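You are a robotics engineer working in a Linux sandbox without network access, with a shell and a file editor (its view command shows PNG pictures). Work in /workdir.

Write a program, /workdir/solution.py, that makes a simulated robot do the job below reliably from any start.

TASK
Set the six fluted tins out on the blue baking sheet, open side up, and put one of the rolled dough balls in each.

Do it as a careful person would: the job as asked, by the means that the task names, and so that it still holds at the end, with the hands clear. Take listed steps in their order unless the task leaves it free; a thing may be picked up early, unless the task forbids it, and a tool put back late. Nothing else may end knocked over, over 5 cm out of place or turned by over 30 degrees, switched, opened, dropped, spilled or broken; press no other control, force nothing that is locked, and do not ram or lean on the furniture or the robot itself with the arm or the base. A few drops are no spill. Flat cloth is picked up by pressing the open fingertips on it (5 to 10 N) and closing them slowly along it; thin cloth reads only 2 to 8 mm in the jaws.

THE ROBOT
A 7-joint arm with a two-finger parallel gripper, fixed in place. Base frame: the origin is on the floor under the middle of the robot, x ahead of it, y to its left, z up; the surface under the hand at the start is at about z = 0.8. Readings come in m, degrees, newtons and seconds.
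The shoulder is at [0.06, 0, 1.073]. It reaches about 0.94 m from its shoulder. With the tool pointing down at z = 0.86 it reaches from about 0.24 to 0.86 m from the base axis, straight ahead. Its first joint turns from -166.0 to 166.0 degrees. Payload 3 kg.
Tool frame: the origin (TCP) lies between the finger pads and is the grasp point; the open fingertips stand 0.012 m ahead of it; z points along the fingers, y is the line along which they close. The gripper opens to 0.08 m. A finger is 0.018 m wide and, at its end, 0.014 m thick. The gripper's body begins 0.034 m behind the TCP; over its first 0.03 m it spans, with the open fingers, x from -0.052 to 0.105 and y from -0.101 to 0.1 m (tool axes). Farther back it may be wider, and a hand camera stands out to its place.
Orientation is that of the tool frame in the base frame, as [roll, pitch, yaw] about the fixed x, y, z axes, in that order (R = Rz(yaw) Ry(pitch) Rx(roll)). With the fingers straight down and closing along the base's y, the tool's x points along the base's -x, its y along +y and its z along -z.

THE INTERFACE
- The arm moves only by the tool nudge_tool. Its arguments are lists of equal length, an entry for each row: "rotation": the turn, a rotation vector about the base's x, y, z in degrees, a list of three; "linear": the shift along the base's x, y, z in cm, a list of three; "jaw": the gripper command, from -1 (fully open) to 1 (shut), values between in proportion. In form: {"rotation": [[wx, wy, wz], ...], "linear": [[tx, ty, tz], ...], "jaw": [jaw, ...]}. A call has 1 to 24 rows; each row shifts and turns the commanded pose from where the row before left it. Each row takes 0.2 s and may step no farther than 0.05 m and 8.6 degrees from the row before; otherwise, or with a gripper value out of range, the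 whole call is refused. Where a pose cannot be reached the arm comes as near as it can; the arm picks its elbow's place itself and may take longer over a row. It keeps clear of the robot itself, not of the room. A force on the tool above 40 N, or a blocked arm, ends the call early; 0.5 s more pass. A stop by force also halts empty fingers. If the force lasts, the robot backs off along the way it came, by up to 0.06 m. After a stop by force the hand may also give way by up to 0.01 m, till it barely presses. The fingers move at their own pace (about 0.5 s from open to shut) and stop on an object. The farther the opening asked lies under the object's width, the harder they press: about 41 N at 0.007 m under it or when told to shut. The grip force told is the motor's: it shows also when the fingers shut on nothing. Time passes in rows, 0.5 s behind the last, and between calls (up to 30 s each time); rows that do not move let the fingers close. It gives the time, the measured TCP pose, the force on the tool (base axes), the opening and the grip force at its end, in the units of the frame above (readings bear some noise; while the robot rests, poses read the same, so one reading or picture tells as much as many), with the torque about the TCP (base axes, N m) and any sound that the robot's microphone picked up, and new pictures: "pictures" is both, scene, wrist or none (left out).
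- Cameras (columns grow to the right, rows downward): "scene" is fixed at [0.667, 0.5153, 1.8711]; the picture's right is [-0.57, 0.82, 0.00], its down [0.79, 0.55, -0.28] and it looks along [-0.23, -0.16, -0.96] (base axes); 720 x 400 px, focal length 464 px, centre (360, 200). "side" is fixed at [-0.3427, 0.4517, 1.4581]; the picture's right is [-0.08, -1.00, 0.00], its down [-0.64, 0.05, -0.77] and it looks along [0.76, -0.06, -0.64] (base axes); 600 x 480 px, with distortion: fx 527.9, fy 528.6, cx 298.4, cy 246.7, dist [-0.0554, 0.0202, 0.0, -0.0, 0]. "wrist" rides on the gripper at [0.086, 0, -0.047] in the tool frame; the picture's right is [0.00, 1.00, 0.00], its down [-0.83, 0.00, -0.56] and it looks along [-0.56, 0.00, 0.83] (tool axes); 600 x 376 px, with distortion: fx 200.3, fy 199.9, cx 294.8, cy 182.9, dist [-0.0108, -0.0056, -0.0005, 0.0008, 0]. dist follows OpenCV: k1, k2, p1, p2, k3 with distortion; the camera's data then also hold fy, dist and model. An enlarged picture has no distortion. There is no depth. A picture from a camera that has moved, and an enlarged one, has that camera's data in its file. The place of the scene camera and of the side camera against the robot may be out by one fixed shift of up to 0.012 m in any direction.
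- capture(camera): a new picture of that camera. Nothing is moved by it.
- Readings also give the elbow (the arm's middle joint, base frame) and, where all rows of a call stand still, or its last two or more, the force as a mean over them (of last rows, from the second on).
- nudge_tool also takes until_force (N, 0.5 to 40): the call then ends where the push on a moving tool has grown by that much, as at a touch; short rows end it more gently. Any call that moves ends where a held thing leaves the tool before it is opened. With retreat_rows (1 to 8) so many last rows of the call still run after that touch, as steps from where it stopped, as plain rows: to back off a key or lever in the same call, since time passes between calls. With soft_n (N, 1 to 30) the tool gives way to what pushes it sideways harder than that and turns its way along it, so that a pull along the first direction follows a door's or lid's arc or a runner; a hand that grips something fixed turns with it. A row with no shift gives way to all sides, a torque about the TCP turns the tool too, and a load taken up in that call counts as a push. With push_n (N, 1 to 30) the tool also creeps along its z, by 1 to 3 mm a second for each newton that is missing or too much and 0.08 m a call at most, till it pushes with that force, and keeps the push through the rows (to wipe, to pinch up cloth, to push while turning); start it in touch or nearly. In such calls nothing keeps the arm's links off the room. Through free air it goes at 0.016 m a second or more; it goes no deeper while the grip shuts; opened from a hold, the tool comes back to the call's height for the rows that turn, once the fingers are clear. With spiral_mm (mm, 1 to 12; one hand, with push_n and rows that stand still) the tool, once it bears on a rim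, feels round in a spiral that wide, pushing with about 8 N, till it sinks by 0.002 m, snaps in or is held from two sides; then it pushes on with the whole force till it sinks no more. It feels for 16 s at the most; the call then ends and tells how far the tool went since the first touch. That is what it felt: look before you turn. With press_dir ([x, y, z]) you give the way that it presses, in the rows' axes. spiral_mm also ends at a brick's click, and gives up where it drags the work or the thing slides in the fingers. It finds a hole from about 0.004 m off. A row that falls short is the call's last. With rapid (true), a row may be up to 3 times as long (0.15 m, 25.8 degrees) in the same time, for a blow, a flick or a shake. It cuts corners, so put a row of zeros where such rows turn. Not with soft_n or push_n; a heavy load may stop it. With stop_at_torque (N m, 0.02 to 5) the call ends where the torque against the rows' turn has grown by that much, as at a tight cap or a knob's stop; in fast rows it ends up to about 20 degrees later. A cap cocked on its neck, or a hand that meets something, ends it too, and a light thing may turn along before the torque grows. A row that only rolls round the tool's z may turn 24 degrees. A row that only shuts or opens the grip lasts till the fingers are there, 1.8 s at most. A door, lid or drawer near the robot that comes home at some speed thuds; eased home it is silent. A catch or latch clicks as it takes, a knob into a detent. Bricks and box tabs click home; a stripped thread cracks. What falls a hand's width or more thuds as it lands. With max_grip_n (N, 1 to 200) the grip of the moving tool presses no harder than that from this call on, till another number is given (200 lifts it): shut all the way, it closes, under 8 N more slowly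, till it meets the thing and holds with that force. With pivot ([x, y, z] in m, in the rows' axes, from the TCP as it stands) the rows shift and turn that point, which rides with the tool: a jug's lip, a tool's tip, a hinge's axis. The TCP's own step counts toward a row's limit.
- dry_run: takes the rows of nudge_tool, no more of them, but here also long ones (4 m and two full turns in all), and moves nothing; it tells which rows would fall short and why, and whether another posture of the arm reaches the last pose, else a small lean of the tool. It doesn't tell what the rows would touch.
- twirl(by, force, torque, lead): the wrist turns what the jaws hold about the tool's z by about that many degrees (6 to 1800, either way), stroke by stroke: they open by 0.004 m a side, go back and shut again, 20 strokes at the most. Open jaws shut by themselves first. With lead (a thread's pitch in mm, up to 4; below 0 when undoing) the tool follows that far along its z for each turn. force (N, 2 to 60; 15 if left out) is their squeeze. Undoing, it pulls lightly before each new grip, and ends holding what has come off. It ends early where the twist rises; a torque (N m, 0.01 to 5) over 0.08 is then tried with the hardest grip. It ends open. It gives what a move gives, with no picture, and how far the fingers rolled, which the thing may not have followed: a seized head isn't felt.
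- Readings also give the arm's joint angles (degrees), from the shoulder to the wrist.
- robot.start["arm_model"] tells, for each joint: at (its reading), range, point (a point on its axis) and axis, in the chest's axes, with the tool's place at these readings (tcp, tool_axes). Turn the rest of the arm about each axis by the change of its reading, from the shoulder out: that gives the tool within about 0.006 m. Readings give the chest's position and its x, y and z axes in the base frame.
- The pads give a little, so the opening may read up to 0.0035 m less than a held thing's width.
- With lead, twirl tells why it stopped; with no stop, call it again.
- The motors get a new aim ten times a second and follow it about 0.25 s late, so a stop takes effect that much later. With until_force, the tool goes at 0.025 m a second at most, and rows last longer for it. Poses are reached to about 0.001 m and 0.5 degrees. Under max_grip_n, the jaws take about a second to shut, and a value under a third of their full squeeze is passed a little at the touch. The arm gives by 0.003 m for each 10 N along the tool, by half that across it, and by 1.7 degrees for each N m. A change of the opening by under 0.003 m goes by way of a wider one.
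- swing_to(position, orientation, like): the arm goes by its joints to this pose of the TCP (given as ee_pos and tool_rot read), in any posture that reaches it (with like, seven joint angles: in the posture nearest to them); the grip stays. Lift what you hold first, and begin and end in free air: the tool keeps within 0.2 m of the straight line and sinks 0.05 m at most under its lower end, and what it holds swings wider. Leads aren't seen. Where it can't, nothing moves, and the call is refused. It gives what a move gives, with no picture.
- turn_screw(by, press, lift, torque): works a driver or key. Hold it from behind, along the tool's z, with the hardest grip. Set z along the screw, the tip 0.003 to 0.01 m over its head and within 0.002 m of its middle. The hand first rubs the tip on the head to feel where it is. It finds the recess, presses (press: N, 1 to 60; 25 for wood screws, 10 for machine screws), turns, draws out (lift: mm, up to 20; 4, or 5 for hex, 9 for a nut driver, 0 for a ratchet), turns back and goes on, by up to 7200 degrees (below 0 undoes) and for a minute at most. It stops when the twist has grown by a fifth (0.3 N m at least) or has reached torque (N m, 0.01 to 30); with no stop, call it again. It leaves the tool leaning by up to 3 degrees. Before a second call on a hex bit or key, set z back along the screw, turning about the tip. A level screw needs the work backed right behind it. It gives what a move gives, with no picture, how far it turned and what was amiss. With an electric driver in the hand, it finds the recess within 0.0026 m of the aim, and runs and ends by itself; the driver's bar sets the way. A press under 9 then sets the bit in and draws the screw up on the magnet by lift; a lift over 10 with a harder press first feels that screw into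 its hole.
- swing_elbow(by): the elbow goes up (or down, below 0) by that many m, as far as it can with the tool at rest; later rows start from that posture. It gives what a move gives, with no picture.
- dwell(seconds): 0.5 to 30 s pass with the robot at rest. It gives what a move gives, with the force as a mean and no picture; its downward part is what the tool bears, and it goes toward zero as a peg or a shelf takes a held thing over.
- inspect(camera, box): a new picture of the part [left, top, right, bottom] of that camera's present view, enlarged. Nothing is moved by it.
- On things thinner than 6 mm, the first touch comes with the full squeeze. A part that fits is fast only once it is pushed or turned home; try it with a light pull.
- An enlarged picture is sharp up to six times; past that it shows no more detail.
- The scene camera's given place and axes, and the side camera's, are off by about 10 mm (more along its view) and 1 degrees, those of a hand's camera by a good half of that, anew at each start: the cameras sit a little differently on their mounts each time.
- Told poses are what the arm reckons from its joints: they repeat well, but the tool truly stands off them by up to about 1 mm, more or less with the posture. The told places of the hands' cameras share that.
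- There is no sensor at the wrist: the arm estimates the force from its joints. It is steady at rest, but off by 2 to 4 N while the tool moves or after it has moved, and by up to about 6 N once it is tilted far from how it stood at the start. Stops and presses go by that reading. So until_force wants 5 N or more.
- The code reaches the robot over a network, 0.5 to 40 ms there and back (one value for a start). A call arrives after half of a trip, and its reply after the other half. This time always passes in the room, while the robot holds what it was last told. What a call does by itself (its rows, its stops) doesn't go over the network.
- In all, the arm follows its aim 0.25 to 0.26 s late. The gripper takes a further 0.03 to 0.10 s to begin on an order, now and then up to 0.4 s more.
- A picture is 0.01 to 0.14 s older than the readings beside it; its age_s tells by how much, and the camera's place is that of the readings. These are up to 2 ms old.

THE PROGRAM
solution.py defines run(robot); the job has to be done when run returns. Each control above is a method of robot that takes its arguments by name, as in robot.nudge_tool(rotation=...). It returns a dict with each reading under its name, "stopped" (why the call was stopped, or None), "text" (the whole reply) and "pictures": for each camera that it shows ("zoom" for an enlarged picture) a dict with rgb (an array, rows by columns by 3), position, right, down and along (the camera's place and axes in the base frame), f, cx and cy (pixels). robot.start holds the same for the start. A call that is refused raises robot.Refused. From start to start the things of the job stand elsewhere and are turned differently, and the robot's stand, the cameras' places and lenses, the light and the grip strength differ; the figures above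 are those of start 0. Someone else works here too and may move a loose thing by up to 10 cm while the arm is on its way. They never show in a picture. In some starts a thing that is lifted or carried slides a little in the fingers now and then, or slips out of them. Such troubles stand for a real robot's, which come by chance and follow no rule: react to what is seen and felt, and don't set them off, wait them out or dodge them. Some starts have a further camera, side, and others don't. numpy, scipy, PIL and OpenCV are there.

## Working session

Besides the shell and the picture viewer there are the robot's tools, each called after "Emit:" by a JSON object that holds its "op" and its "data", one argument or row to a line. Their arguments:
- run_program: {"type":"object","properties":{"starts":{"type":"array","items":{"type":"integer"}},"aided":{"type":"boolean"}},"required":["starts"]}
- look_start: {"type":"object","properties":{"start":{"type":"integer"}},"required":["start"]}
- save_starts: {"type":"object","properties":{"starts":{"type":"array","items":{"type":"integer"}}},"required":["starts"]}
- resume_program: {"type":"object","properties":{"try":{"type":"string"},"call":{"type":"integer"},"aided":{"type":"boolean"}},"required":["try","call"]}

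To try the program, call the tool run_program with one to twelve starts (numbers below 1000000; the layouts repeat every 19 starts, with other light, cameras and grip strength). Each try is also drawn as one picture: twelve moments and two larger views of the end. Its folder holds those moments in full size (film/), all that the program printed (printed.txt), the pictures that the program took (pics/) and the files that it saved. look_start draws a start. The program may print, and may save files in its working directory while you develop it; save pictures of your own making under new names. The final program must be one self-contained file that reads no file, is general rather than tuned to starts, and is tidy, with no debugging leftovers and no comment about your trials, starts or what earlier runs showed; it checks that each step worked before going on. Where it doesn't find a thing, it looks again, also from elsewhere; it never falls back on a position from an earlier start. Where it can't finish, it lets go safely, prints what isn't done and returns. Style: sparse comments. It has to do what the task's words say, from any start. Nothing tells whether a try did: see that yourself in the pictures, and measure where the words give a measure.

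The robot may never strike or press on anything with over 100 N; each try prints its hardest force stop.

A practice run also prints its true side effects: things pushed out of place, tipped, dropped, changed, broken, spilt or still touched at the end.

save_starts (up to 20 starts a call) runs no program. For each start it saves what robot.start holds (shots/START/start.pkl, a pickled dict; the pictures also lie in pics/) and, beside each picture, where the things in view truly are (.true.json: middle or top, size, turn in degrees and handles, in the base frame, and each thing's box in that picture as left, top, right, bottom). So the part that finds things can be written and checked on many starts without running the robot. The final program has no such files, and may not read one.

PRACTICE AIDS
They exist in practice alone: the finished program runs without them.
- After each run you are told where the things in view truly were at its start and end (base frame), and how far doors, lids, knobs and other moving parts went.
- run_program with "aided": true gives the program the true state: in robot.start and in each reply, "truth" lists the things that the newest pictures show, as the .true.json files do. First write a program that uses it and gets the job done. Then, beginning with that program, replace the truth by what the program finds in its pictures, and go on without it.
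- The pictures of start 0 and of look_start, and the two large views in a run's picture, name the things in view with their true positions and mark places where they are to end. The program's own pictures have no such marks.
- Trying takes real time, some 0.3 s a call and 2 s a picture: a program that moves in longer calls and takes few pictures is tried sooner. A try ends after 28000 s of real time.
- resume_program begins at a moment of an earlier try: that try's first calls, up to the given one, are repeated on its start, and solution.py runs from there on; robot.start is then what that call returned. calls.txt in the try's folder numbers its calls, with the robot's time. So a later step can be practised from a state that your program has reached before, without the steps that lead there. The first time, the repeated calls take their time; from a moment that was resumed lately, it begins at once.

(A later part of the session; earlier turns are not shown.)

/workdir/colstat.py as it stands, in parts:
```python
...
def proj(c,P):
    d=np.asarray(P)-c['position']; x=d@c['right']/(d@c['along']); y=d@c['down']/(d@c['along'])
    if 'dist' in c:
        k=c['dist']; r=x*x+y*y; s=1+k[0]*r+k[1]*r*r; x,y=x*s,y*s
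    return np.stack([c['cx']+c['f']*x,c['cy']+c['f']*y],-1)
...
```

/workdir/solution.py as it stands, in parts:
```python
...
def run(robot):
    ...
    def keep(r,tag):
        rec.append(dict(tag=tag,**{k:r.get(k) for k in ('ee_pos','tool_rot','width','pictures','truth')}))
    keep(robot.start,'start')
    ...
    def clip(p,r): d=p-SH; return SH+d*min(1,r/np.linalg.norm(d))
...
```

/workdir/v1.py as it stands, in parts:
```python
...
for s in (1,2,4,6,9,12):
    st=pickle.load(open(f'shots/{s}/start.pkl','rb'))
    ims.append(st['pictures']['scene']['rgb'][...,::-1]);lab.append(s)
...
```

```bash
cd /workdir && cat > src/p1_vision.py <<'E'
"""Sets six fluted tins out on the blue baking sheet and puts a rolled dough ball in each."""
from dataclasses import dataclass, field, replace

import cv2
import numpy as np
from scipy import ndimage
from scipy.cluster.hierarchy import fclusterdata
from scipy.optimize import least_squares
from scipy.spatial.transform import Rotation

TINS = 6
TABLE = 0.80
SHEET_FLOOR = TABLE + 0.004
SHOULDER = np.array([0.06, 0.0, 1.073])
UP = np.array([0.0, 0.0, 1.0])
CAMERA_ON_TOOL = np.array([0.086, 0.0, -0.047])
FINGERTIP = 0.012

# Sizes as the outlines show them; a tin's place is the middle of its rim.
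TIN_RADIUS, TIN_HEIGHT = 0.0317, 0.023
BALL_RADIUS, BALL_SQUAT = 0.027, 0.85
NOMINAL_Z = {"tin": SHEET_FLOOR + TIN_HEIGHT, "ball": TABLE + 0.0172}
NOMINAL_RADIUS = {"tin": TIN_RADIUS, "ball": BALL_RADIUS}
SPOKES = 48

CELL = 0.003
GRID = np.stack(np.meshgrid(np.arange(-0.35, 1.1, CELL), np.arange(-1.0, 1.05, CELL), indexing="ij"), -1)


def unit(v):
    return v / np.linalg.norm(v, axis=-1, keepdims=True)


def at_height(xy, z):
    xy = np.asarray(xy, float)[..., :2]
    return np.concatenate([xy, np.full(xy.shape[:-1] + (1,), z)], -1)


def apart(a, b):
    return float(np.hypot(a[0] - b[0], a[1] - b[1]))


def heading(degrees):
    a = np.radians(degrees)
    return np.stack([np.cos(a), np.sin(a), np.zeros_like(a)], -1)


def azimuth(point):
    return float(np.degrees(np.arctan2(point[1] - SHOULDER[1], point[0] - SHOULDER[0])))


def rings(centre, radii):
    """Points on level circles, spokes by radii."""
    return centre + heading(np.arange(SPOKES) * 360 / SPOKES)[:, None] * np.asarray(radii)[:, None]


def largest_patch(mask):
    labels, count = ndimage.label(mask)
    return labels == 1 + np.bincount(labels.ravel())[1:].argmax() if count else mask


# ---------------------------------------------------------------- pictures

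def log_chroma(rgb):
    image = cv2.GaussianBlur(rgb.astype(np.float32), (0, 0), 0.8) + 4
    return np.log(image[..., 0] / image[..., 1]), np.log(image[..., 2] / image[..., 1]), image


def grey_point(pictures):
    """A camera's colour cast: the chroma of the grey things in its pictures."""
    samples = []
    for picture in pictures:
        u, v, image = log_chroma(picture["rgb"])
        lit = (image.max(2) < 235) & (image.min(2) > 40)
        samples.append(np.c_[u[lit], v[lit]][::7])
    samples, grey = np.vstack(samples), np.array([0.03, -0.06])
    for radius in (0.16, 0.12, 0.08, 0.06):
        near = samples[np.linalg.norm(samples - grey, axis=1) < radius]
        if len(near) > 50:
            grey = np.median(near, 0)
    return grey


class View:
    """A picture with its camera's geometry and with colour scores that are positive inside a class."""

    def __init__(self, picture, grey, on_hand, mount=np.zeros(6)):
        self.told_origin = np.array(picture["position"], float)
        self.told_axes = Rotation.from_matrix([picture[k] for k in ("right", "down", "along")]).as_matrix()
        self.focal = np.array([picture["f"], picture.get("fy", picture["f"])], float)
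        self.middle = np.array([picture["cx"], picture["cy"]], float)
        self.dist = np.array(picture.get("dist", np.zeros(5)), float)
        self.set_mount(mount)
        u, v, _ = log_chroma(picture["rgb"])
        u, v = u - np.float32(grey[0]), v - np.float32(grey[1])
        self.rows, self.columns = u.shape
        self.finger_row = self.rows * 0.635 if on_hand else self.rows - 2
        self.score = {
            "ball": np.minimum(-(u + v) - 0.075, 0.5 * (u - v) - 0.15),
            "tin": 0.18 - np.hypot(u, v),
            "sheet": 0.5 * (v - u) - 0.11,
            "table": np.minimum(u - 0.2, np.maximum(u + v - 0.05, u - 0.45)),
            "board": np.minimum(0.12 - np.abs(u - 0.29), 0.055 - np.abs(u + v + 0.01)),
        }
        self.score["ground"] = np.maximum.reduce([self.score[k] for k in ("sheet", "table", "board")])

    def set_mount(self, mount):
        self.origin = self.told_origin + mount[:3] @ self.told_axes
        self.axes = Rotation.from_rotvec(mount[3:]).as_matrix() @ self.told_axes

    def pixels(self, points):
        local = (points - self.origin) @ self.axes.T
        depth = np.maximum(local[..., 2], 1e-4)
        x, y = np.clip(local[..., 0] / depth, -2, 2), np.clip(local[..., 1] / depth, -1.3, 1.3)
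        k1, k2, p1, p2, k3 = self.dist
        rr = x * x + y * y
        radial = 1 + rr * (k1 + rr * (k2 + rr * k3))
        bent = np.stack([x * radial + 2 * p1 * x * y + p2 * (rr + 2 * x * x),
                         y * radial + 2 * p2 * x * y + p1 * (rr + 2 * y * y)], -1)
        return (bent * self.focal + self.middle).astype(np.float32)

    def sample(self, image, points):
        """The image's values at a 2-d array of points, and which of them are in view above the fingers."""
        pixels = self.pixels(points)
        column, row = pixels[..., 0], pixels[..., 1]
        seen = (column > 1) & (column < self.columns - 2) & (row > 1) & (row < self.finger_row)
        return cv2.remap(image, pixels, None, cv2.INTER_LINEAR, borderMode=cv2.BORDER_REPLICATE), seen

    def share(self, colour, points):
        """The share of the points that show this colour; nan if most are out of view."""
        score, seen = self.sample(self.score[colour], points)
        return float((score[seen] > 0).mean()) if seen.mean() > 0.5 else np.nan

    def slant(self, point):
        """How far from the vertical a point is seen, in degrees."""
        return float(np.degrees(np.arccos(unit(self.origin - point)[2])))

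    def pixel_size(self, point):
        return np.linalg.norm(point - self.origin) / self.focal[0]

    def scatter(self, point):
        return 0.001 + 1.2 * self.pixel_size(point)


@dataclass(eq=False)
class Thing:
    """A tin or a ball, with the outlines (view, rays in the camera's axes) that it is fitted to."""
    kind: str
    centre: np.ndarray
    radius: float
    normal: np.ndarray = field(default_factory=UP.copy)
    outlines: list = field(default_factory=list)
    filled: bool = False

    @property
    def lean(self):
        return float(np.degrees(np.arccos(self.normal[2])))

    def misfit(self, view, rays):
        """Distances in m from the model's outline to the rays."""
        rays, offset = rays @ view.axes, self.centre - view.origin
        radius = self.radius + 0.25 * view.pixel_size(self.centre)
        if self.kind == "ball":
            stretch = np.array([1, 1, 1 / BALL_SQUAT])
            return np.linalg.norm(np.cross(unit(rays * stretch), offset * stretch), axis=1) - radius
        hits = rays * (offset @ self.normal / np.minimum(rays @ self.normal, -0.05))[:, None]
        return np.linalg.norm(hits - offset, axis=1) - radius

    def residuals(self):
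        """Misfits in units of their scatter, then the priors on height, size and lean."""
        parts = [self.misfit(view, rays) / view.scatter(self.centre) for view, rays in self.outlines]
        rise = self.centre[2] - NOMINAL_Z[self.kind]
        if self.kind == "ball":
            return np.concatenate(parts + [[rise / 0.001, (self.radius - BALL_RADIUS) / 0.006]])
        return np.concatenate(parts + [[rise / 0.005, (self.radius - TIN_RADIUS) / 0.0004], self.normal[:2] / 0.15])

    def pack(self):
        values = np.r_[self.centre, self.radius]
        return np.r_[values, 0.03 * self.normal[:2] / self.normal[2]] if self.kind == "tin" else values

    def unpack(self, values):
        self.centre, self.radius = values[:3].copy(), float(values[3])
        if self.kind == "tin":
            self.normal = unit(np.r_[values[4:6] / 0.03, 1])

    def fit(self):
        def residuals(values):
            self.unpack(values)
            return self.residuals()
        self.unpack(least_squares(residuals, self.pack(), loss="soft_l1", f_scale=0.6, x_scale=0.01, max_nfev=25).x)

    def distance(self, points):
        """Signed distance of points from the thing, taken to reach down to the table."""
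        across = np.hypot(points[..., 0] - self.centre[0], points[..., 1] - self.centre[1])
        above = points[..., 2] - self.centre[2]
        if self.kind == "ball":
            return np.hypot(across, np.maximum(above, 0) / BALL_SQUAT) - self.radius
        top = (points - self.centre) @ self.normal - (0.02 if self.filled else 0)
        return np.maximum(across - TIN_RADIUS, top)


def trace(view, thing, score):
    """Rays, in the camera's axes, to where the score falls off along each spoke."""
    reach = np.arange(0.45, 1.85, 0.02) * NOMINAL_RADIUS[thing.kind]
    values, seen = view.sample(score, rings(thing.centre, reach))
    first = ndimage.minimum_filter1d(values < 0, 7, axis=1, origin=-3).argmax(1)
    beyond = np.arange(len(reach)) - first[:, None]
    window = (beyond > -6) & (beyond < (14 if thing.kind == "ball" else 5))
    fall = np.maximum(-np.gradient(values, axis=1), 0) ** 3 * window
    found = (first > 0) & (seen | (beyond > 4)).all(1) & (fall.sum(1) > 0)
    edge = fall[found] @ reach / fall[found].sum(1)
    points = thing.centre + rings(np.zeros(3), [1.0])[found, 0] * edge[:, None]
    return unit(points - view.origin) @ view.axes.T


def outline_at(view, kind, xy, score):
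    """The round thing whose colour covers this place, or None."""
    thing = Thing(kind, at_height(xy, NOMINAL_Z[kind]), NOMINAL_RADIUS[kind])
    for _ in range(2):
        rays = trace(view, thing, score)
        if len(rays) < 0.55 * SPOKES:
            return None
        thing.outlines = [(view, rays)]
        thing.fit()
    slack, smallest, largest = (0.001, 0.028, 0.035) if kind == "tin" else (0.002, 0.02, 0.035)
    close = np.abs(thing.misfit(view, rays)) < slack + 0.7 * view.scatter(thing.centre)
    if close.sum() < 0.62 * SPOKES or not smallest < thing.radius < largest:
        return None
    if abs(thing.centre[2] - NOMINAL_Z[kind]) > 0.03:
        return None
    thing.outlines = [(view, rays[close])]
    return thing


def find_round(view, kind, score=None, slant=52):
    """All tins or balls that the view shows from no farther off the vertical than slant."""
    score = view.score[kind] if score is None else score
    span = (view.origin[2] - TABLE) * np.tan(np.radians(slant)) + 0.06
    near = np.abs(GRID - view.origin[:2]) < span
    points = at_height(GRID[near[:, 0, 0]][:, near[0, :, 1]], NOMINAL_Z[kind])
    values, seen = view.sample(score, points)
    mask = (ndimage.gaussian_filter(np.clip(values, -0.08, 0.08), 0.8) > 0) & seen
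    if kind == "ball":
        holes, _ = ndimage.label(~mask)
        mask |= np.bincount(holes.ravel())[holes] < 60
    depth = ndimage.gaussian_filter(cv2.distanceTransform(mask.astype(np.uint8), cv2.DIST_L2, 5), 1.0) * CELL
    peaks = (depth == ndimage.maximum_filter(depth, 9)) & (depth > 0.014) & (depth < 0.04)
    things = []
    for point in points[peaks][np.argsort(-depth[peaks])]:
        if view.slant(point) < slant and all(apart(point, t.centre) > 0.03 for t in things):
            thing = outline_at(view, kind, point, score)
            if thing and all(apart(thing.centre, t.centre) > 0.03 for t in things):
                things.append(thing)
    return things


def sightings(view):
    return find_round(view, "tin") + find_round(view, "ball")


def merge(seen):
    """Joins the sightings of each thing from several views."""
    things = []
    for new in sorted(seen, key=lambda t: t.outlines[0][0].slant(t.centre)):
        match = [t for t in things if t.kind == new.kind and apart(t.centre, new.centre) < 0.03]
        if match:
            match[0].outlines += new.outlines
        else:
            things.append(replace(new, outlines=list(new.outlines)))
    return things


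def calibrate(views, things, loose=()):
    """Finds how a camera truly sits: the mount that makes its views agree with the things' outlines.

    The loose things are fitted along with it; the others stay where they are.
    """
    ends = np.cumsum([6] + [len(t.pack()) for t in loose])
    things = list(loose) + list(things)

    def residuals(values):
        for view in views:
            view.set_mount(values[:6])
        for thing, start, end in zip(loose, ends, ends[1:]):
            thing.unpack(values[start:end])
        return np.concatenate([values[:6] / np.repeat([0.004, 0.007], 3)] + [t.residuals() for t in things])

    rows = np.cumsum([6] + [len(t.residuals()) for t in things])
    pattern = np.zeros((rows[-1], ends[-1]), bool)
    pattern[:, :6] = True
    for k in range(len(loose)):
        pattern[rows[k]:rows[k + 1], ends[k]:ends[k + 1]] = True
    values = least_squares(residuals, np.concatenate([np.zeros(6)] + [t.pack() for t in loose]), loss="soft_l1",
                           f_scale=0.6, x_scale=0.01, jac_sparsity=pattern, max_nfev=30).x
    residuals(values)
    return values[:6]


@dataclass
class Sheet:
    centre: np.ndarray
    axes: np.ndarray
    half: np.ndarray

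    @classmethod
    def find(cls, views):
        """The rectangle round the largest blue patch; its first axis is the long one."""
        points = at_height(GRID, SHEET_FLOOR + 0.002)
        blue = np.zeros(GRID.shape[:2], bool)
        for view in views:
            score, seen = view.sample(view.score["sheet"], points)
            steep = np.linalg.norm(GRID - view.origin[:2], axis=-1) < 1.5 * (view.origin[2] - TABLE)
            blue |= (score > 0) & seen & steep
        patch = largest_patch(ndimage.binary_opening(blue, iterations=3))
        if patch.sum() * CELL ** 2 < 0.02:
            return None
        centre, size, angle = cv2.minAreaRect(GRID[patch].astype(np.float32))
        angle += 90 * (size[1] > size[0])
        return cls(at_height(centre, SHEET_FLOOR), heading(np.array([angle, angle + 90])), np.sort(size)[::-1] / 2)

    def slots(self):
        along, across = 0.6 * self.half[0], 0.41 * self.half[1]
        return [self.centre + np.array([i * along, j * across]) @ self.axes + TIN_HEIGHT * UP
                for i in (-1, 0, 1) for j in (-1, 1)]

    def margin(self, point):
        """How far a point lies inside the sheet's edge."""
        return float((self.half - np.abs(self.axes @ (point - self.centre))).min())

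    def has_moved(self, view):
        steps = np.linspace(-1, 1, 25)[:, None]
        border = np.vstack([steps * way + side * way[::-1] for way in np.eye(2) for side in (-1, 1)])[None]
        inner, seen_inner = view.sample(view.score["table"], self.centre + border * (self.half - 0.016) @ self.axes)
        outer, seen_outer = view.sample(view.score["sheet"], self.centre + border * (self.half + 0.016) @ self.axes)
        return ((inner > 0) & seen_inner).sum() + ((outer > 0) & seen_outer).sum() > 10


class Relief:
    """The fixed things on the table: whatever space no view has looked through down to the table."""
    STEP = 2 * CELL
    LEVELS = TABLE + np.arange(0.002, 0.2, STEP)
    TALLEST = TABLE + 0.14

    def __init__(self, views, things):
        grid = GRID[::2, ::2]
        self.corner = np.r_[grid[0, 0], self.LEVELS[0]]
        levels = self.LEVELS[(self.LEVELS > TABLE + 0.012) & (self.LEVELS < self.TALLEST)]
        solid = np.ones(grid.shape[:2] + levels.shape, bool)
        bare, raised = np.zeros((2,) + grid.shape[:2])
        for view in views:
            clear = self.see_through(view, things)
            for k, z in enumerate(levels):
                values, seen = view.sample(clear, at_height(grid, z))
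                solid[..., k] &= ~(seen & (values > 0.9))
            for votes, colour, z in ((bare, "table", TABLE), (raised, "board", TABLE + 0.008),
                                     (raised, "sheet", TABLE + 0.008)):
                values, seen = view.sample(view.score[colour], at_height(grid, z))
                votes += (seen & (values > 0)) / np.linalg.norm(at_height(grid, z) - view.origin, axis=-1) ** 2
        top = np.zeros(grid.shape[:2], np.uint8)
        corners = np.argwhere(largest_patch(ndimage.binary_opening(bare + raised > 0, iterations=2)))
        cv2.fillConvexPoly(top, cv2.convexHull(corners[:, ::-1].astype(np.int32)), 1)
        self.inset = ndimage.distance_transform_edt(top) * self.STEP
        standing = ndimage.binary_opening(solid[..., :4].any(-1) & (self.inset > 0.015), np.ones((2, 2)))
        self.heights = np.where(standing, (solid * levels).max(-1) + self.STEP / 2, 0)
        inside = self.LEVELS < self.heights[..., None]
        self.field = (ndimage.distance_transform_edt(~inside) - ndimage.distance_transform_edt(inside)) * self.STEP
        self.field -= np.sign(self.field) * self.STEP / 2
        nearest = ndimage.distance_transform_edt(bare + raised == 0, return_distances=False, return_indices=True)
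        self.floor = TABLE + 0.009 * ndimage.binary_opening((raised > bare)[tuple(nearest)], iterations=2)

    @staticmethod
    def see_through(view, things):
        clear = (cv2.GaussianBlur(view.score["ground"], (0, 0), 1.0) > 0).astype(np.uint8)
        for thing in things:
            layers = ((0.003, 1.1), (-TIN_HEIGHT, 0.85)) if thing.kind == "tin" else (
                (-0.015, 0.95), (0, 1.14), (0.013, 1.0), (0.025, 0.55))
            hull = view.pixels(np.vstack([rings(thing.centre + z * UP, [r * thing.radius])[:, 0] for z, r in layers]))
            if (thing.centre - view.origin) @ view.axes[2] > 0.08:
                cv2.fillConvexPoly(clear, cv2.convexHull(hull.round().astype(np.int32)), 1)
        return cv2.erode(clear, np.ones((3, 3))).astype(np.float32)

    def read(self, table, points):
        index = (points - self.corner)[..., :table.ndim] / self.STEP
        return ndimage.map_coordinates(table, np.moveaxis(index, -1, 0), order=1, mode="nearest")
E
cat > src/p2_motion.py <<'E'


# ---------------------------------------------------------------- the arm

class Stuck(Exception):
    pass


@dataclass(frozen=True, eq=False)
class Pose:
    """A tool pose: yaw is where the hand camera looks, tilt swings the fingertips that way."""
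    position: np.ndarray
    yaw: float
    tilt: float = 0.0

    @property
    def axes(self):
        return Rotation.from_euler("yz", [-self.tilt, self.yaw], degrees=True).as_matrix() * [-1, 1, -1]

    @property
    def stretch(self):
        """The distance from the shoulder to the wrist; 0.72 m is a straight arm."""
        tool = self.axes[:, 2]
        flange = self.position - 0.21 * tool - SHOULDER
        return float(np.linalg.norm(flange - 0.088 * unit(flange - (flange @ tool) * tool)))

    def at(self, z):
        return replace(self, position=at_height(self.position, z))

    def place(self, points):
        return self.position + points @ self.axes.T

    def towards(self, goal, step=0.045, turn=8.0):
        count = int(np.ceil(max(np.linalg.norm(goal.position - self.position) / step,
                                np.hypot(goal.yaw - self.yaw, goal.tilt - self.tilt) / turn, 1)))
        return [Pose(self.position + (goal.position - self.position) * k, self.yaw + (goal.yaw - self.yaw) * k,
                     self.tilt + (goal.tilt - self.tilt) * k) for k in np.arange(1, count + 1) / count]


def yaws_at(point):
    """The yaws that the last joint allows at this place."""
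    return azimuth(point) + np.arange(-105, 196, 5.0)


def block(x, y, z, step=0.009):
    spans = [np.linspace(low, high, int(np.ceil((high - low) / step)) + 1) for low, high in (x, y, z)]
    return np.stack(np.meshgrid(*spans), -1).reshape(-1, 3)


BODY = np.vstack([block((-0.052, 0.035), (-0.1, 0.1), (-0.034, -0.034), 0.0125),
                  block((0.04, 0.105), (-0.025, 0.025), (-0.034, -0.034), 0.0125)])


def fingers(opening):
    points = block((-0.009, 0.009), (0, 1), (-0.034, FINGERTIP), 0.009)
    points = points[np.isin(points[:, 1], (0, 1))]
    points[:, 1] = opening / 2 + points[:, 1] * (0.014 + 0.28 * (FINGERTIP - points[:, 2]))
    return np.vstack([points, points * [1, -1, 1]])


class Arm:
    def __init__(self, robot):
        self.robot = robot
        self.reading = robot.start
        self.jaw = -1.0
        self.yaw = azimuth(robot.start["ee_pos"]) - robot.start["joint angles"][6]

    @property
    def axes(self):
        return Rotation.from_euler("xyz", self.reading["tool_rot"], degrees=True).as_matrix()

    @property
    def pose(self):
        side, tool = self.axes[:, 1], self.axes[:, 2]
        yaw = np.degrees(np.arctan2(-side[0], side[1]))
        yaw += 360 * round((self.yaw - yaw) / 360)
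        return Pose(np.array(self.reading["ee_pos"], float), yaw, np.degrees(np.arctan2(tool @ heading(yaw), -tool[2])))

    def move(self, *goals, pictures="none", step=0.045, **options):
        """Goes through the poses in straight lines; tells whether the last one was reached."""
        path = [self.pose]
        for goal in goals:
            path += path[-1].towards(goal, step)
        path = path[1:]
        while path:
            part, path = path[:24], path[24:]
            positions = np.array([self.reading["ee_pos"]] + [p.position for p in part])
            turns = Rotation.from_matrix([self.axes] + [p.axes for p in part])
            rotation = (turns[1:] * turns[:-1].inv()).as_rotvec(degrees=True)
            linear = 100 * np.diff(positions, axis=0)
            rotation *= 8.5 / np.maximum(np.linalg.norm(rotation, axis=1, keepdims=True), 8.5)
            linear *= 4.95 / np.maximum(np.linalg.norm(linear, axis=1, keepdims=True), 4.95)
            before = self.pose.yaw
            self.reading = self.robot.nudge_tool(rotation=rotation.tolist(), linear=linear.tolist(),
                                                 jaw=[self.jaw] * len(part), pictures="none" if path else pictures,
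                                                 **options)
            self.yaw = (before + part[-1].yaw) / 2
            self.yaw = self.pose.yaw
            if self.reading["stopped"] or np.linalg.norm(self.pose.position - part[-1].position) > 0.008:
                return False
        return True

    def lower(self, goal, force):
        """Sinks slowly to the pose or to a touch; gives how far above the pose it ended."""
        for _ in range(3):
            before = self.pose.position[2]
            if self.move(goal, step=0.005, until_force=force) or before - self.pose.position[2] < 0.002:
                break
            if self.pose.position[2] - goal.position[2] < 0.006:
                break
        return self.pose.position[2] - goal.position[2]

    def aim_jaws(self, opening):
        self.jaw = float(np.clip(1 - opening / 0.04, -1, 1))

    def set_jaws(self, opening, force=200):
        self.aim_jaws(opening)
        self.reading = self.robot.nudge_tool(rotation=[[0, 0, 0]], linear=[[0, 0, 0]], jaw=[self.jaw],
                                             max_grip_n=force, pictures="none")

    def picture(self, camera):
        pictures = self.reading.get("pictures") or {}
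        return pictures[camera] if camera in pictures else self.robot.capture(camera=camera)["pictures"][camera]
E
cat > src/p3_job.py <<'E'


# ---------------------------------------------------------------- the job

TIN_OPENING, TIN_GRIP_N = 0.077, 15
BALL_PLAY, BALL_SQUEEZE = 0.008, 0.014
MAX_STRETCH = 0.712


def shortfall(value, wanted):
    return np.maximum(wanted - value, 0)


def viewpoint(target, turn, tilt, height):
    """A reachable pose that has the target in the middle of the picture's free part."""
    yaw = azimuth(target) + turn
    camera = at_height(target, TABLE + height) - heading(yaw) * height * np.tan(np.radians(tilt + 17))
    pose = Pose(camera, yaw, tilt)
    pose = replace(pose, position=camera - pose.axes @ CAMERA_ON_TOOL)
    outward = heading(azimuth(pose.position))
    while pose.stretch > 0.68 and apart(pose.position, SHOULDER) > 0.4:
        pose = replace(pose, position=pose.position - 0.01 * outward)
    while apart(pose.position, SHOULDER) < 0.36:
        pose = replace(pose, position=pose.position + 0.01 * outward)
    return pose


def hover(pose):
    """The pose above from which the hand camera has a good view of the grasp point."""
    camera = pose.axes @ CAMERA_ON_TOOL
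    return pose.at(pose.position[2] + max(0.068, np.hypot(*camera[:2]) / np.tan(np.radians(38)) - camera[2]))


def batch(balls):
    """The balls that lie together in the largest group; a lump on its own is not one of them."""
    if len(balls) < 2:
        return list(balls)
    groups = fclusterdata([b.centre[:2] for b in balls], 0.125, criterion="distance", method="single")
    return [b for b, group in zip(balls, groups) if group == np.bincount(groups).argmax()]


def middle(things):
    return np.mean([t.centre for t in things], 0)


class Job:
    def __init__(self, robot):
        self.arm = Arm(robot)
        self.things = []
        self.sheet = self.relief = None
        self.grey, self.mount = None, np.zeros(6)
        self.supply, self.others = [], []
        self.failures = []
        self.held = None

    def of_kind(self, kind):
        return [t for t in self.things if t.kind == kind]

    # ---- finding things

    def overview(self):
        """Rough places from the fixed camera, with the arm moved aside where it hides them."""
        start = self.arm.pose
        pictures = [self.arm.picture("scene")]
        for swing in (35, -35, 70, -70, None):
            views = [View(p, grey_point(pictures), False) for p in pictures]
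            sheet = Sheet.find(views)
            things = merge([t for view in views for t in sightings(view)])
            tins = [t for t in things if t.kind == "tin" and sheet and apart(t.centre, sheet.centre) < 0.65]
            balls = batch([t for t in things if t.kind == "ball"])
            if len(tins) >= (5 if len(pictures) == 1 else 3) and len(balls) >= TINS:
                break
            if swing is None:
                if not (tins and balls):
                    raise Stuck("the sheet, the tins and the dough balls were not all found")
                break
            way = np.clip(azimuth(start.position) + swing, -80, 80)
            self.arm.move(Pose(at_height(SHOULDER + 0.42 * heading(way), TABLE + 0.32), way), pictures="scene")
            pictures.append(self.arm.picture("scene"))
        return pictures, sheet, tins, balls

    def survey(self):
        scene_pictures, sheet, tins, balls = self.overview()
        tins_at = middle(tins)
        balls_at = middle(sorted(balls, key=lambda b: apart(b.centre, tins_at))[:10])
        stops = [(sheet.centre, 0, -15, 0.34), (sheet.centre, -90, -5, 0.30), (tins_at, -90, -15, 0.30),
                 ((tins_at + balls_at) / 2, 0, 0, 0.28), (balls_at, 90, -15, 0.30),
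                 ((2 * tins_at + balls_at) / 3, 180, -20, 0.28), ((2 * tins_at + sheet.centre) / 3, 90, -10, 0.27)]
        pictures = []
        for number, stop in enumerate(stops):
            self.arm.move(viewpoint(*stop), pictures="both" if number == 4 else "wrist")
            pictures.append(self.arm.picture("wrist"))
            if number == 4:
                scene_pictures.append(self.arm.picture("scene"))
        self.grey = grey_point(pictures)
        views = [View(p, self.grey, True) for p in pictures]
        seen = [sightings(view) for view in views]
        things = merge(sum(seen, []))
        self.mount = calibrate(views, [], [t for t in things if len(t.outlines) > 1])
        for view, found in zip(views, seen):
            for thing in found:
                thing.fit()
            self.take_in(view, found)
        self.sheet = Sheet.find(views)
        if self.sheet is None:
            raise Stuck("the hand camera does not show the baking sheet")
        for tin in tins:
            if len(self.of_kind("tin")) < TINS and not self.nearest("tin", tin.centre, 0.04):
                views.append(self.look_at(tin.centre))
        grey = grey_point(scene_pictures)
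        scene_views = [View(p, grey, False) for p in scene_pictures]
        pairs = [(self.nearest(t.kind, t.centre, 0.04), t) for view in scene_views for t in sightings(view)]
        calibrate(scene_views, [replace(known, outlines=t.outlines) for known, t in pairs if known])
        self.relief = Relief(views + scene_views, self.things)
        self.supply = batch(self.of_kind("ball"))
        self.others = [b.centre for b in self.of_kind("ball") if b not in self.supply]

    def nearest(self, kind, point, within):
        near = [t for t in self.of_kind(kind) if apart(t.centre, point) < within]
        return min(near, key=lambda t: apart(t.centre, point), default=None)

    def take_in(self, view, found):
        """Brings the known things up to date with a view and with what was found in it."""
        for thing in list(self.things):
            if view.slant(thing.centre) > 55:
                continue
            if view.share("ground", rings(thing.centre, [0.005, 0.012])) > 0.7:
                self.things.remove(thing)
            elif thing.kind == "tin" and view.slant(thing.centre) < 45:
                dough = view.share("ball", rings(thing.centre + 0.006 * UP, [0.005, 0.012]))
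                if dough > 0.7 and self.sheet and self.sheet.margin(thing.centre) > 0:
                    thing.filled = True
        for new in found:
            tin = self.nearest("tin", new.centre, 0.03)
            if new.kind == "ball" and tin and tin.filled:
                continue
            known = self.nearest(new.kind, new.centre, 0.035)
            if known is None:
                self.things.append(new)
                continue
            agrees = np.median(np.abs(known.misfit(*new.outlines[0]))) < 1.3 * view.scatter(known.centre)
            if not agrees:
                known.outlines = []
                known.unpack(new.pack())
            known.outlines = known.outlines[-5:] + new.outlines
            known.filled = new.filled
            known.fit()

    def wrist_view(self):
        return View(self.arm.picture("wrist"), self.grey, True, self.mount)

    def observe(self):
        view = self.wrist_view()
        self.take_in(view, sightings(view))
        return view

    def look_at(self, point, height=0.25, turn=None):
        if turn is None:
            turn = np.clip(self.arm.pose.yaw - azimuth(point), -90, 180) if apart(point, SHOULDER) < 0.72 else 150
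        self.travel(viewpoint(point, turn, -12, height))
        return self.observe()

    def measure_sheet(self):
        """Looks down on the whole sheet and finds anew where it lies and what is on it."""
        for turn in (-70, 70, 0):
            view = self.look_at(self.sheet.centre, 0.36, turn)
            sheet = Sheet.find([view])
            if sheet and np.abs(sheet.half - self.sheet.half).max() < 0.012:
                self.sheet = sheet
                break
            if sheet:
                self.sheet = replace(self.sheet, centre=sheet.centre)
        full = [t for t in find_round(view, "tin", np.maximum(view.score["tin"], view.score["ball"]), 35)
                if view.share("ball", rings(t.centre + 0.006 * UP, [0.005, 0.012])) > 0.7
                and view.share("tin", rings(t.centre, [0.0285, 0.03])) > 0.3]
        for tin in full:
            tin.filled, tin.normal = True, UP.copy()
        self.things = [t for t in self.things
                       if not t.filled and all(apart(t.centre, tin.centre) > 0.03 for tin in full)] + full

    def search(self, places, done):
        for place in places:
            if done():
                break
            self.look_at(place)

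    # ---- planning

    def clearance(self, points, skip=None):
        room = self.relief.read(self.relief.field, points)
        low, high = points.reshape(-1, 3).min(0) - 0.06, points.reshape(-1, 3).max(0) + 0.06
        for thing in self.things:
            if thing is not skip and (thing.centre > low).all() and (thing.centre < high).all():
                room = np.minimum(room, thing.distance(points))
        return room.min(-1)

    def best_pose(self, point, tilts, opening, skip, cost):
        """The cheapest pose at the point that the arm reaches and that leaves room round the hand.

        The hand stays higher where a fingertip would meet the board or the sheet's rim. Gives (cost, pose).
        """
        poses = [Pose(point, yaw, tilt) for tilt in tilts for yaw in yaws_at(point)]
        poses = [p for p in poses if max(p.stretch, hover(p).stretch) < MAX_STRETCH]
        if not poses:
            return np.inf, None
        tips = np.array([p.place(fingers(opening)) for p in poses])
        body = np.array([p.place(BODY) for p in poses])
        rise = shortfall(tips[..., 2], self.relief.read(self.relief.floor, tips) + 0.002).max(1)
        tip_room = self.clearance(tips + rise[:, None, None] * UP, skip)
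        body_room = np.minimum(self.clearance(body + rise[:, None, None] * UP, skip),
                               body[..., 2].min(1) + rise - TABLE - 0.009)
        costs = (np.array([cost(p) + (shortfall(0.69, p.stretch) / 0.015) ** 2 for p in poses]) + (rise / 0.003) ** 2
                 + (shortfall(tip_room, 0.009) / 0.004) ** 2 + (shortfall(body_room, 0.02) / 0.008) ** 2)
        costs[(tip_room < -0.002) | (body_room < 0.002)] = np.inf
        best = costs.argmin()
        return (costs[best], poses[best].at(point[2] + rise[best])) if np.isfinite(costs[best]) else (np.inf, None)

    def tin_grasp(self, tin, yaw):
        def cost(pose):
            roll = np.degrees(np.arcsin(tin.normal @ heading(pose.yaw + 90)))
            return ((roll / 6) ** 2 + (pose.tilt / 25) ** 2 + (self.askew(tin, pose) / 20) ** 2
                    + abs(pose.yaw - yaw) / 120)
        return self.best_pose(tin.centre - 0.004 * UP, np.arange(-35, 26, 5.0), TIN_OPENING, tin, cost)

    @staticmethod
    def askew(tin, pose):
        """The tool's tilt at which the tin, grasped in this pose, would be level."""
        return pose.tilt + np.degrees(np.arctan2(tin.normal @ heading(pose.yaw), tin.normal[2]))

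    def tin_drop(self, slot, level_tilt, yaw):
        tilts = np.unique(np.clip(level_tilt + np.array([0, -8, 8, -16, 16]), -30, 20))
        return self.best_pose(slot, tilts, TIN_OPENING, None,
                              lambda p: ((p.tilt - level_tilt) / 6) ** 2 + abs(p.yaw - yaw) / 400)

    def ball_grasp(self, ball, yaw, weight=1 / 120):
        return self.best_pose(at_height(ball.centre, TABLE + 0.016), (0, -10, -20), 2 * ball.radius + BALL_PLAY, ball,
                              lambda p: (p.tilt / 6) ** 2 + abs(p.yaw - yaw) * weight)

    def ball_drop(self, tin, tilt, yaw):
        return self.best_pose(at_height(tin.centre, NOMINAL_Z["tin"] + FINGERTIP + 0.003), (0, -10, -20), 0.07, tin,
                              lambda p: ((p.tilt - tilt / 2) / 10) ** 2 + abs(p.yaw - yaw) / 400)

    def travel(self, goal, lowest=None):
        """Goes to the pose by the lowest way that is clear, and takes a picture there."""
        here = self.arm.pose
        points = np.vstack([BODY, fingers(0.08)])
        if self.held:
            points = np.vstack([points, rings(0.024 * UP, [0, 0.015, 0.03])[::4].reshape(-1, 3)])
        lowest = min(here.position[2], goal.position[2]) if lowest is None else lowest
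        for z in np.arange(lowest, max(lowest, TABLE + 0.2) + 0.011, 0.01):
            start, end = here.at(max(z, here.position[2])), goal.at(max(z, goal.position[2]))
            way = np.array([p.place(points) for p in [start] + start.towards(end, 0.015, 5)])
            if z > TABLE + 0.19 or self.relief and self.clearance(way).min() > 0.011:
                break
        goals = [start] * bool(start.position[2] > here.position[2] + 0.002) + [end]
        goals += [goal] * bool(end.position[2] > goal.position[2])
        return self.arm.move(*goals, pictures="wrist")

    def setbacks(self, thing):
        return sum(apart(place, thing.centre) < 0.03 for place in self.failures)

    # ---- tins

    def in_place(self, tin):
        near_slot = min(apart(tin.centre, slot) for slot in self.sheet.slots()) < 0.022
        return (tin.lean < 9 and self.sheet.margin(tin.centre) > TIN_RADIUS + 0.008
                and (near_slot or tin.filled or self.setbacks(tin) > 1))

    def free_slot(self, tin, source):
        """The free slot farthest from the source, so that nothing is carried over a placed tin."""
        def room(slot):
            return min([apart(slot, t.centre) - t.radius for t in self.things if t is not tin] + [0.045])
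        return max(self.sheet.slots(), key=lambda slot: 1000 * room(slot) + apart(slot, source))

    def holds_tin(self):
        return 0.04 < self.arm.reading["width"] < 0.068

    def sighted_well(self, tin, view):
        ways = np.array([unit(v.origin - tin.centre) for v, _ in tin.outlines])
        return tin.outlines[-1][0] is view and (ways @ ways.T).min() < np.cos(np.radians(15))

    def move_tin(self, tins):
        source = middle(tins)
        slot = self.free_slot(None, source)
        _, drop = self.tin_drop(slot, 0, self.arm.pose.yaw)
        yaw = drop.yaw if drop else self.arm.pose.yaw
        plans = [self.tin_grasp(tin, yaw) + (tin,) for tin in tins]
        _, grasp, tin = min(plans, key=lambda p: p[0] + 10 * self.setbacks(p[2]) + 3 * apart(p[2].centre, slot)
                            - 100 * (self.sheet.margin(p[2].centre) > 0))
        if grasp is None:
            self.failures.append(tin.centre)
            self.look_at(tin.centre, 0.2)
            return
        self.arm.aim_jaws(TIN_OPENING)
        self.travel(hover(grasp))
        view = self.observe()
        if tin not in self.things or not self.sighted_well(tin, view):
            self.look_at(tin.centre, 0.22)
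            return
        _, grasp = self.tin_grasp(tin, yaw)
        if grasp is None:
            return
        self.pick_and_place_tin(tin, grasp, source)

    def pick_and_place_tin(self, tin, grasp, source):
        arm = self.arm
        if abs(grasp.yaw - arm.pose.yaw) > 16 or apart(grasp.position, arm.pose.position) > 0.02:
            self.travel(hover(grasp))
        arm.move(grasp.at(grasp.position[2] + 0.035))
        if arm.lower(grasp, 7) > 0.005:
            self.failures.append(tin.centre)
            arm.move(hover(grasp), pictures="wrist")
            self.observe()
            return
        arm.set_jaws(0, TIN_GRIP_N)
        self.things.remove(tin)
        self.held = tin
        level_tilt, depth = self.askew(tin, grasp), tin.centre[2] - arm.pose.position[2]
        if self.holds_tin():
            arm.move(grasp.at(grasp.position[2] + 0.045), step=0.02)
        drop = None
        for _ in range(4):
            if not self.holds_tin():
                break
            slot = self.free_slot(None, source)
            _, drop = self.tin_drop(slot - depth * UP, level_tilt, arm.pose.yaw)
            if drop is None:
                raise Stuck("there is no room to set a tin on the sheet")
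            arrived = self.travel(drop.at(drop.position[2] + 0.055))
            view = self.wrist_view()
            if self.sheet.has_moved(view):
                self.measure_sheet()
            elif arrived:
                break
        if self.holds_tin():
            arm.move(drop.at(drop.position[2] + 0.018))
        if self.holds_tin():
            arm.lower(drop.at(slot[2] - depth - 0.003), 5)
        here = arm.pose
        arm.set_jaws(TIN_OPENING)
        self.held = None
        arm.move(hover(here), pictures="wrist")
        self.observe()
        if not self.nearest("tin", here.position, 0.03):
            self.failures.append(tin.centre)
            self.search([here.position, (here.position + tin.centre) / 2, tin.centre],
                        lambda: len(self.of_kind("tin")) >= TINS)

    # ---- dough

    def holds_ball(self, view):
        pose = self.arm.pose
        towards = unit(pose.position - view.origin)
        across = pose.axes[:, 1]
        disc = pose.position + rings(np.zeros(3), [0.004, 0.008, 0.012])[..., :2] @ [across, np.cross(towards, across)]
        return (view.sample(view.score["ball"], disc)[0] > 0).mean() > 0.7

    def strays(self):
        """Balls that lie where none lay at first: dropped or moved ones, which are used first."""
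        return [b for b in self.of_kind("ball") if b not in self.supply
                and all(apart(b.centre, place) > 0.03 for place in self.others)
                and self.relief.read(self.relief.field, b.centre[None])[0] > 0.005]

    def ball_cost(self, ball):
        """Near, small balls well inside the table's edge come first."""
        inset = self.relief.read(self.relief.inset, ball.centre[None])[0]
        return 12 * apart(ball.centre, self.sheet.centre) - 25 * inset + 100 * ball.radius + 8 * self.setbacks(ball)

    def span(self, ball, view, yaw):
        """The ball's width along the line on which the fingers close, and the middle of that line."""
        rays, side = ball.outlines[-1][1] @ view.axes, heading(yaw + 90)
        across = (rays * (rays @ (ball.centre - view.origin))[:, None] + view.origin - ball.centre) @ side
        low, high = np.sort(across)[[1, -2]]
        if high - low < 1.6 * ball.radius:
            return 2 * ball.radius, ball.centre
        return high - low - 0.5 * view.pixel_size(ball.centre), ball.centre + side * (high + low) / 2

    def move_ball(self, tins):
        arm = self.arm
        source = middle(self.supply)
        tin = max(tins, key=lambda t: apart(t.centre, source))
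        _, drop = self.ball_drop(tin, 0, arm.pose.yaw)
        if drop is None:
            raise Stuck("there is no room for the hand over a tin")
        strays = [b for b in self.strays() if self.setbacks(b) < 4]
        balls = strays + sorted([b for b in self.supply if b in self.things], key=self.ball_cost)[:7]
        plans = [self.ball_grasp(ball, drop.yaw) + (ball,) for ball in balls]
        plans = [p for p in plans if p[1]]
        if not plans:
            raise Stuck("no dough ball can be grasped")
        _, grasp, ball = min(plans, key=lambda p: p[0] + self.ball_cost(p[2]) - 100 * (p[2] in strays))
        arm.aim_jaws(2 * ball.radius + BALL_PLAY)
        self.travel(hover(grasp))
        view = self.observe()
        if ball not in self.things or ball.outlines[-1][0] is not view:
            self.failures.append(ball.centre)
            self.look_at(ball.centre, 0.22)
            return
        _, checked = self.ball_grasp(ball, grasp.yaw, 1 / 5)
        if checked is None or abs(checked.yaw - grasp.yaw) > 12:
            return
        width, centre = self.span(ball, view, checked.yaw)
        self.pick_and_place_ball(ball, replace(checked, position=at_height(centre, checked.position[2])), width, tin)

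    def pick_and_place_ball(self, ball, grasp, width, tin):
        arm = self.arm
        if width + BALL_PLAY > arm.reading["width"] + 0.003:
            arm.aim_jaws(width + BALL_PLAY)
        arm.move(grasp.at(grasp.position[2] + 0.042))
        if arm.lower(grasp, 7) > 0.005:
            self.failures.append(ball.centre)
            arm.move(hover(grasp), pictures="wrist")
            self.observe()
            return
        # Dough yields to any steady force, so the jaws go to a set opening instead of shutting.
        arm.set_jaws(width - BALL_SQUEEZE)
        self.things.remove(ball)
        self.held = ball
        arm.move(hover(grasp), step=0.02, pictures="wrist")
        view = self.wrist_view()
        holding = self.holds_ball(view) and not view.share("ball", rings(ball.centre, [0.005, 0.012])) > 0.5
        drop = None
        for _ in range(4):
            if not holding:
                break
            _, drop = self.ball_drop(tin, grasp.tilt, arm.pose.yaw)
            if drop is None:
                raise Stuck("there is no room for the hand over a tin")
            self.travel(drop.at(drop.position[2] + 0.05))
            view = self.observe()
            holding = self.holds_ball(view)
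            if tin in self.things and not tin.filled and apart(tin.centre, arm.pose.position) < 0.015:
                break
            drop = None
            if holding and (tin not in self.things or tin.filled):
                self.measure_sheet()
                tin = min(self.empty_tins(), key=lambda t: apart(t.centre, arm.pose.position), default=None)
                if tin is None:
                    raise Stuck("no empty tin was found for the ball in the hand")
        if holding and drop is None:
            raise Stuck("the hand did not come over an empty tin")
        if holding:
            drop = replace(drop, position=at_height(tin.centre, drop.position[2]))
            arm.move(drop.at(drop.position[2] + 0.025))
            arm.lower(drop, 5)
        here = arm.pose
        arm.set_jaws(width + BALL_PLAY + 0.004)
        self.held = None
        arm.move(here.at(max(here.position[2], TABLE + 0.11)), step=0.025, pictures="wrist")
        self.observe()
        if not (holding and tin.filled):
            self.failures.append(ball.centre)
            self.search([here.position, (here.position + ball.centre) / 2, ball.centre], self.strays)

    # ---- the whole

    def empty_tins(self):
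        return [t for t in self.of_kind("tin") if self.in_place(t) and not t.filled]

    def finished(self):
        return sum(t.filled and self.in_place(t) for t in self.of_kind("tin")) >= TINS

    def work(self):
        self.survey()
        home = middle(self.of_kind("tin"))
        searches = 0
        for _ in range(45):
            tins = self.of_kind("tin")
            loose = [t for t in tins if not self.in_place(t) and self.setbacks(t) < 5]
            if loose and len(tins) - len(loose) < TINS:
                self.move_tin(loose)
            elif len(tins) < TINS and searches < 2:
                searches += 1
                self.measure_sheet()
                self.search([home, middle(self.supply)] + list(rings(home, [0.2])[::8, 0]),
                            lambda: len(self.of_kind("tin")) >= TINS)
            elif self.empty_tins():
                self.move_ball(self.empty_tins())
            else:
                self.measure_sheet()
                if self.finished() or searches >= 2 and not self.empty_tins():
                    return

    def withdraw(self):
        """Sets down what is still in the hand and lifts the open hand clear."""
        arm = self.arm
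        if self.held:
            back = Pose(at_height(self.held.centre, self.held.centre[2] - 0.002), arm.pose.yaw, arm.pose.tilt)
            self.travel(hover(back))
            arm.lower(back, 5)
        arm.set_jaws(0.08)
        here = arm.pose
        arm.move(here.at(max(here.position[2], TABLE + 0.2)))

    def report(self):
        tins = [t for t in self.of_kind("tin") if self.sheet and self.in_place(t)]
        print(f"Not finished: {len(tins)} of {TINS} tins are on the sheet, {sum(t.filled for t in tins)} with a ball.")


def run(robot):
    job = Job(robot)
    try:
        job.work()
    except (Stuck, robot.Refused) as reason:
        print(f"Stopped: {reason}")
    job.withdraw()
    if not (job.sheet and job.finished()):
        job.report()
E
cat > src/dev.py <<'E'


# ---------------------------------------------------------------- DEV ONLY
import pickle, time, traceback
_run = run
_LOG = []
def _log(*a):
    _LOG.append(' '.join(str(x) for x in a))
def _f(v): return np.round(np.asarray(v, float), 4).tolist()
class _Spy:
    def __init__(s, robot):
        s._r = robot; s.start = robot.start; s.Refused = robot.Refused; s.rec = [('start', {}, dict(robot.start))]; s.n = 0
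    def __getattr__(s, name):
        def call(**k):
            r = getattr(s._r, name)(**k); s.n += 1
            s.rec.append((name, k, dict(r)))
            if name == 'nudge_tool':
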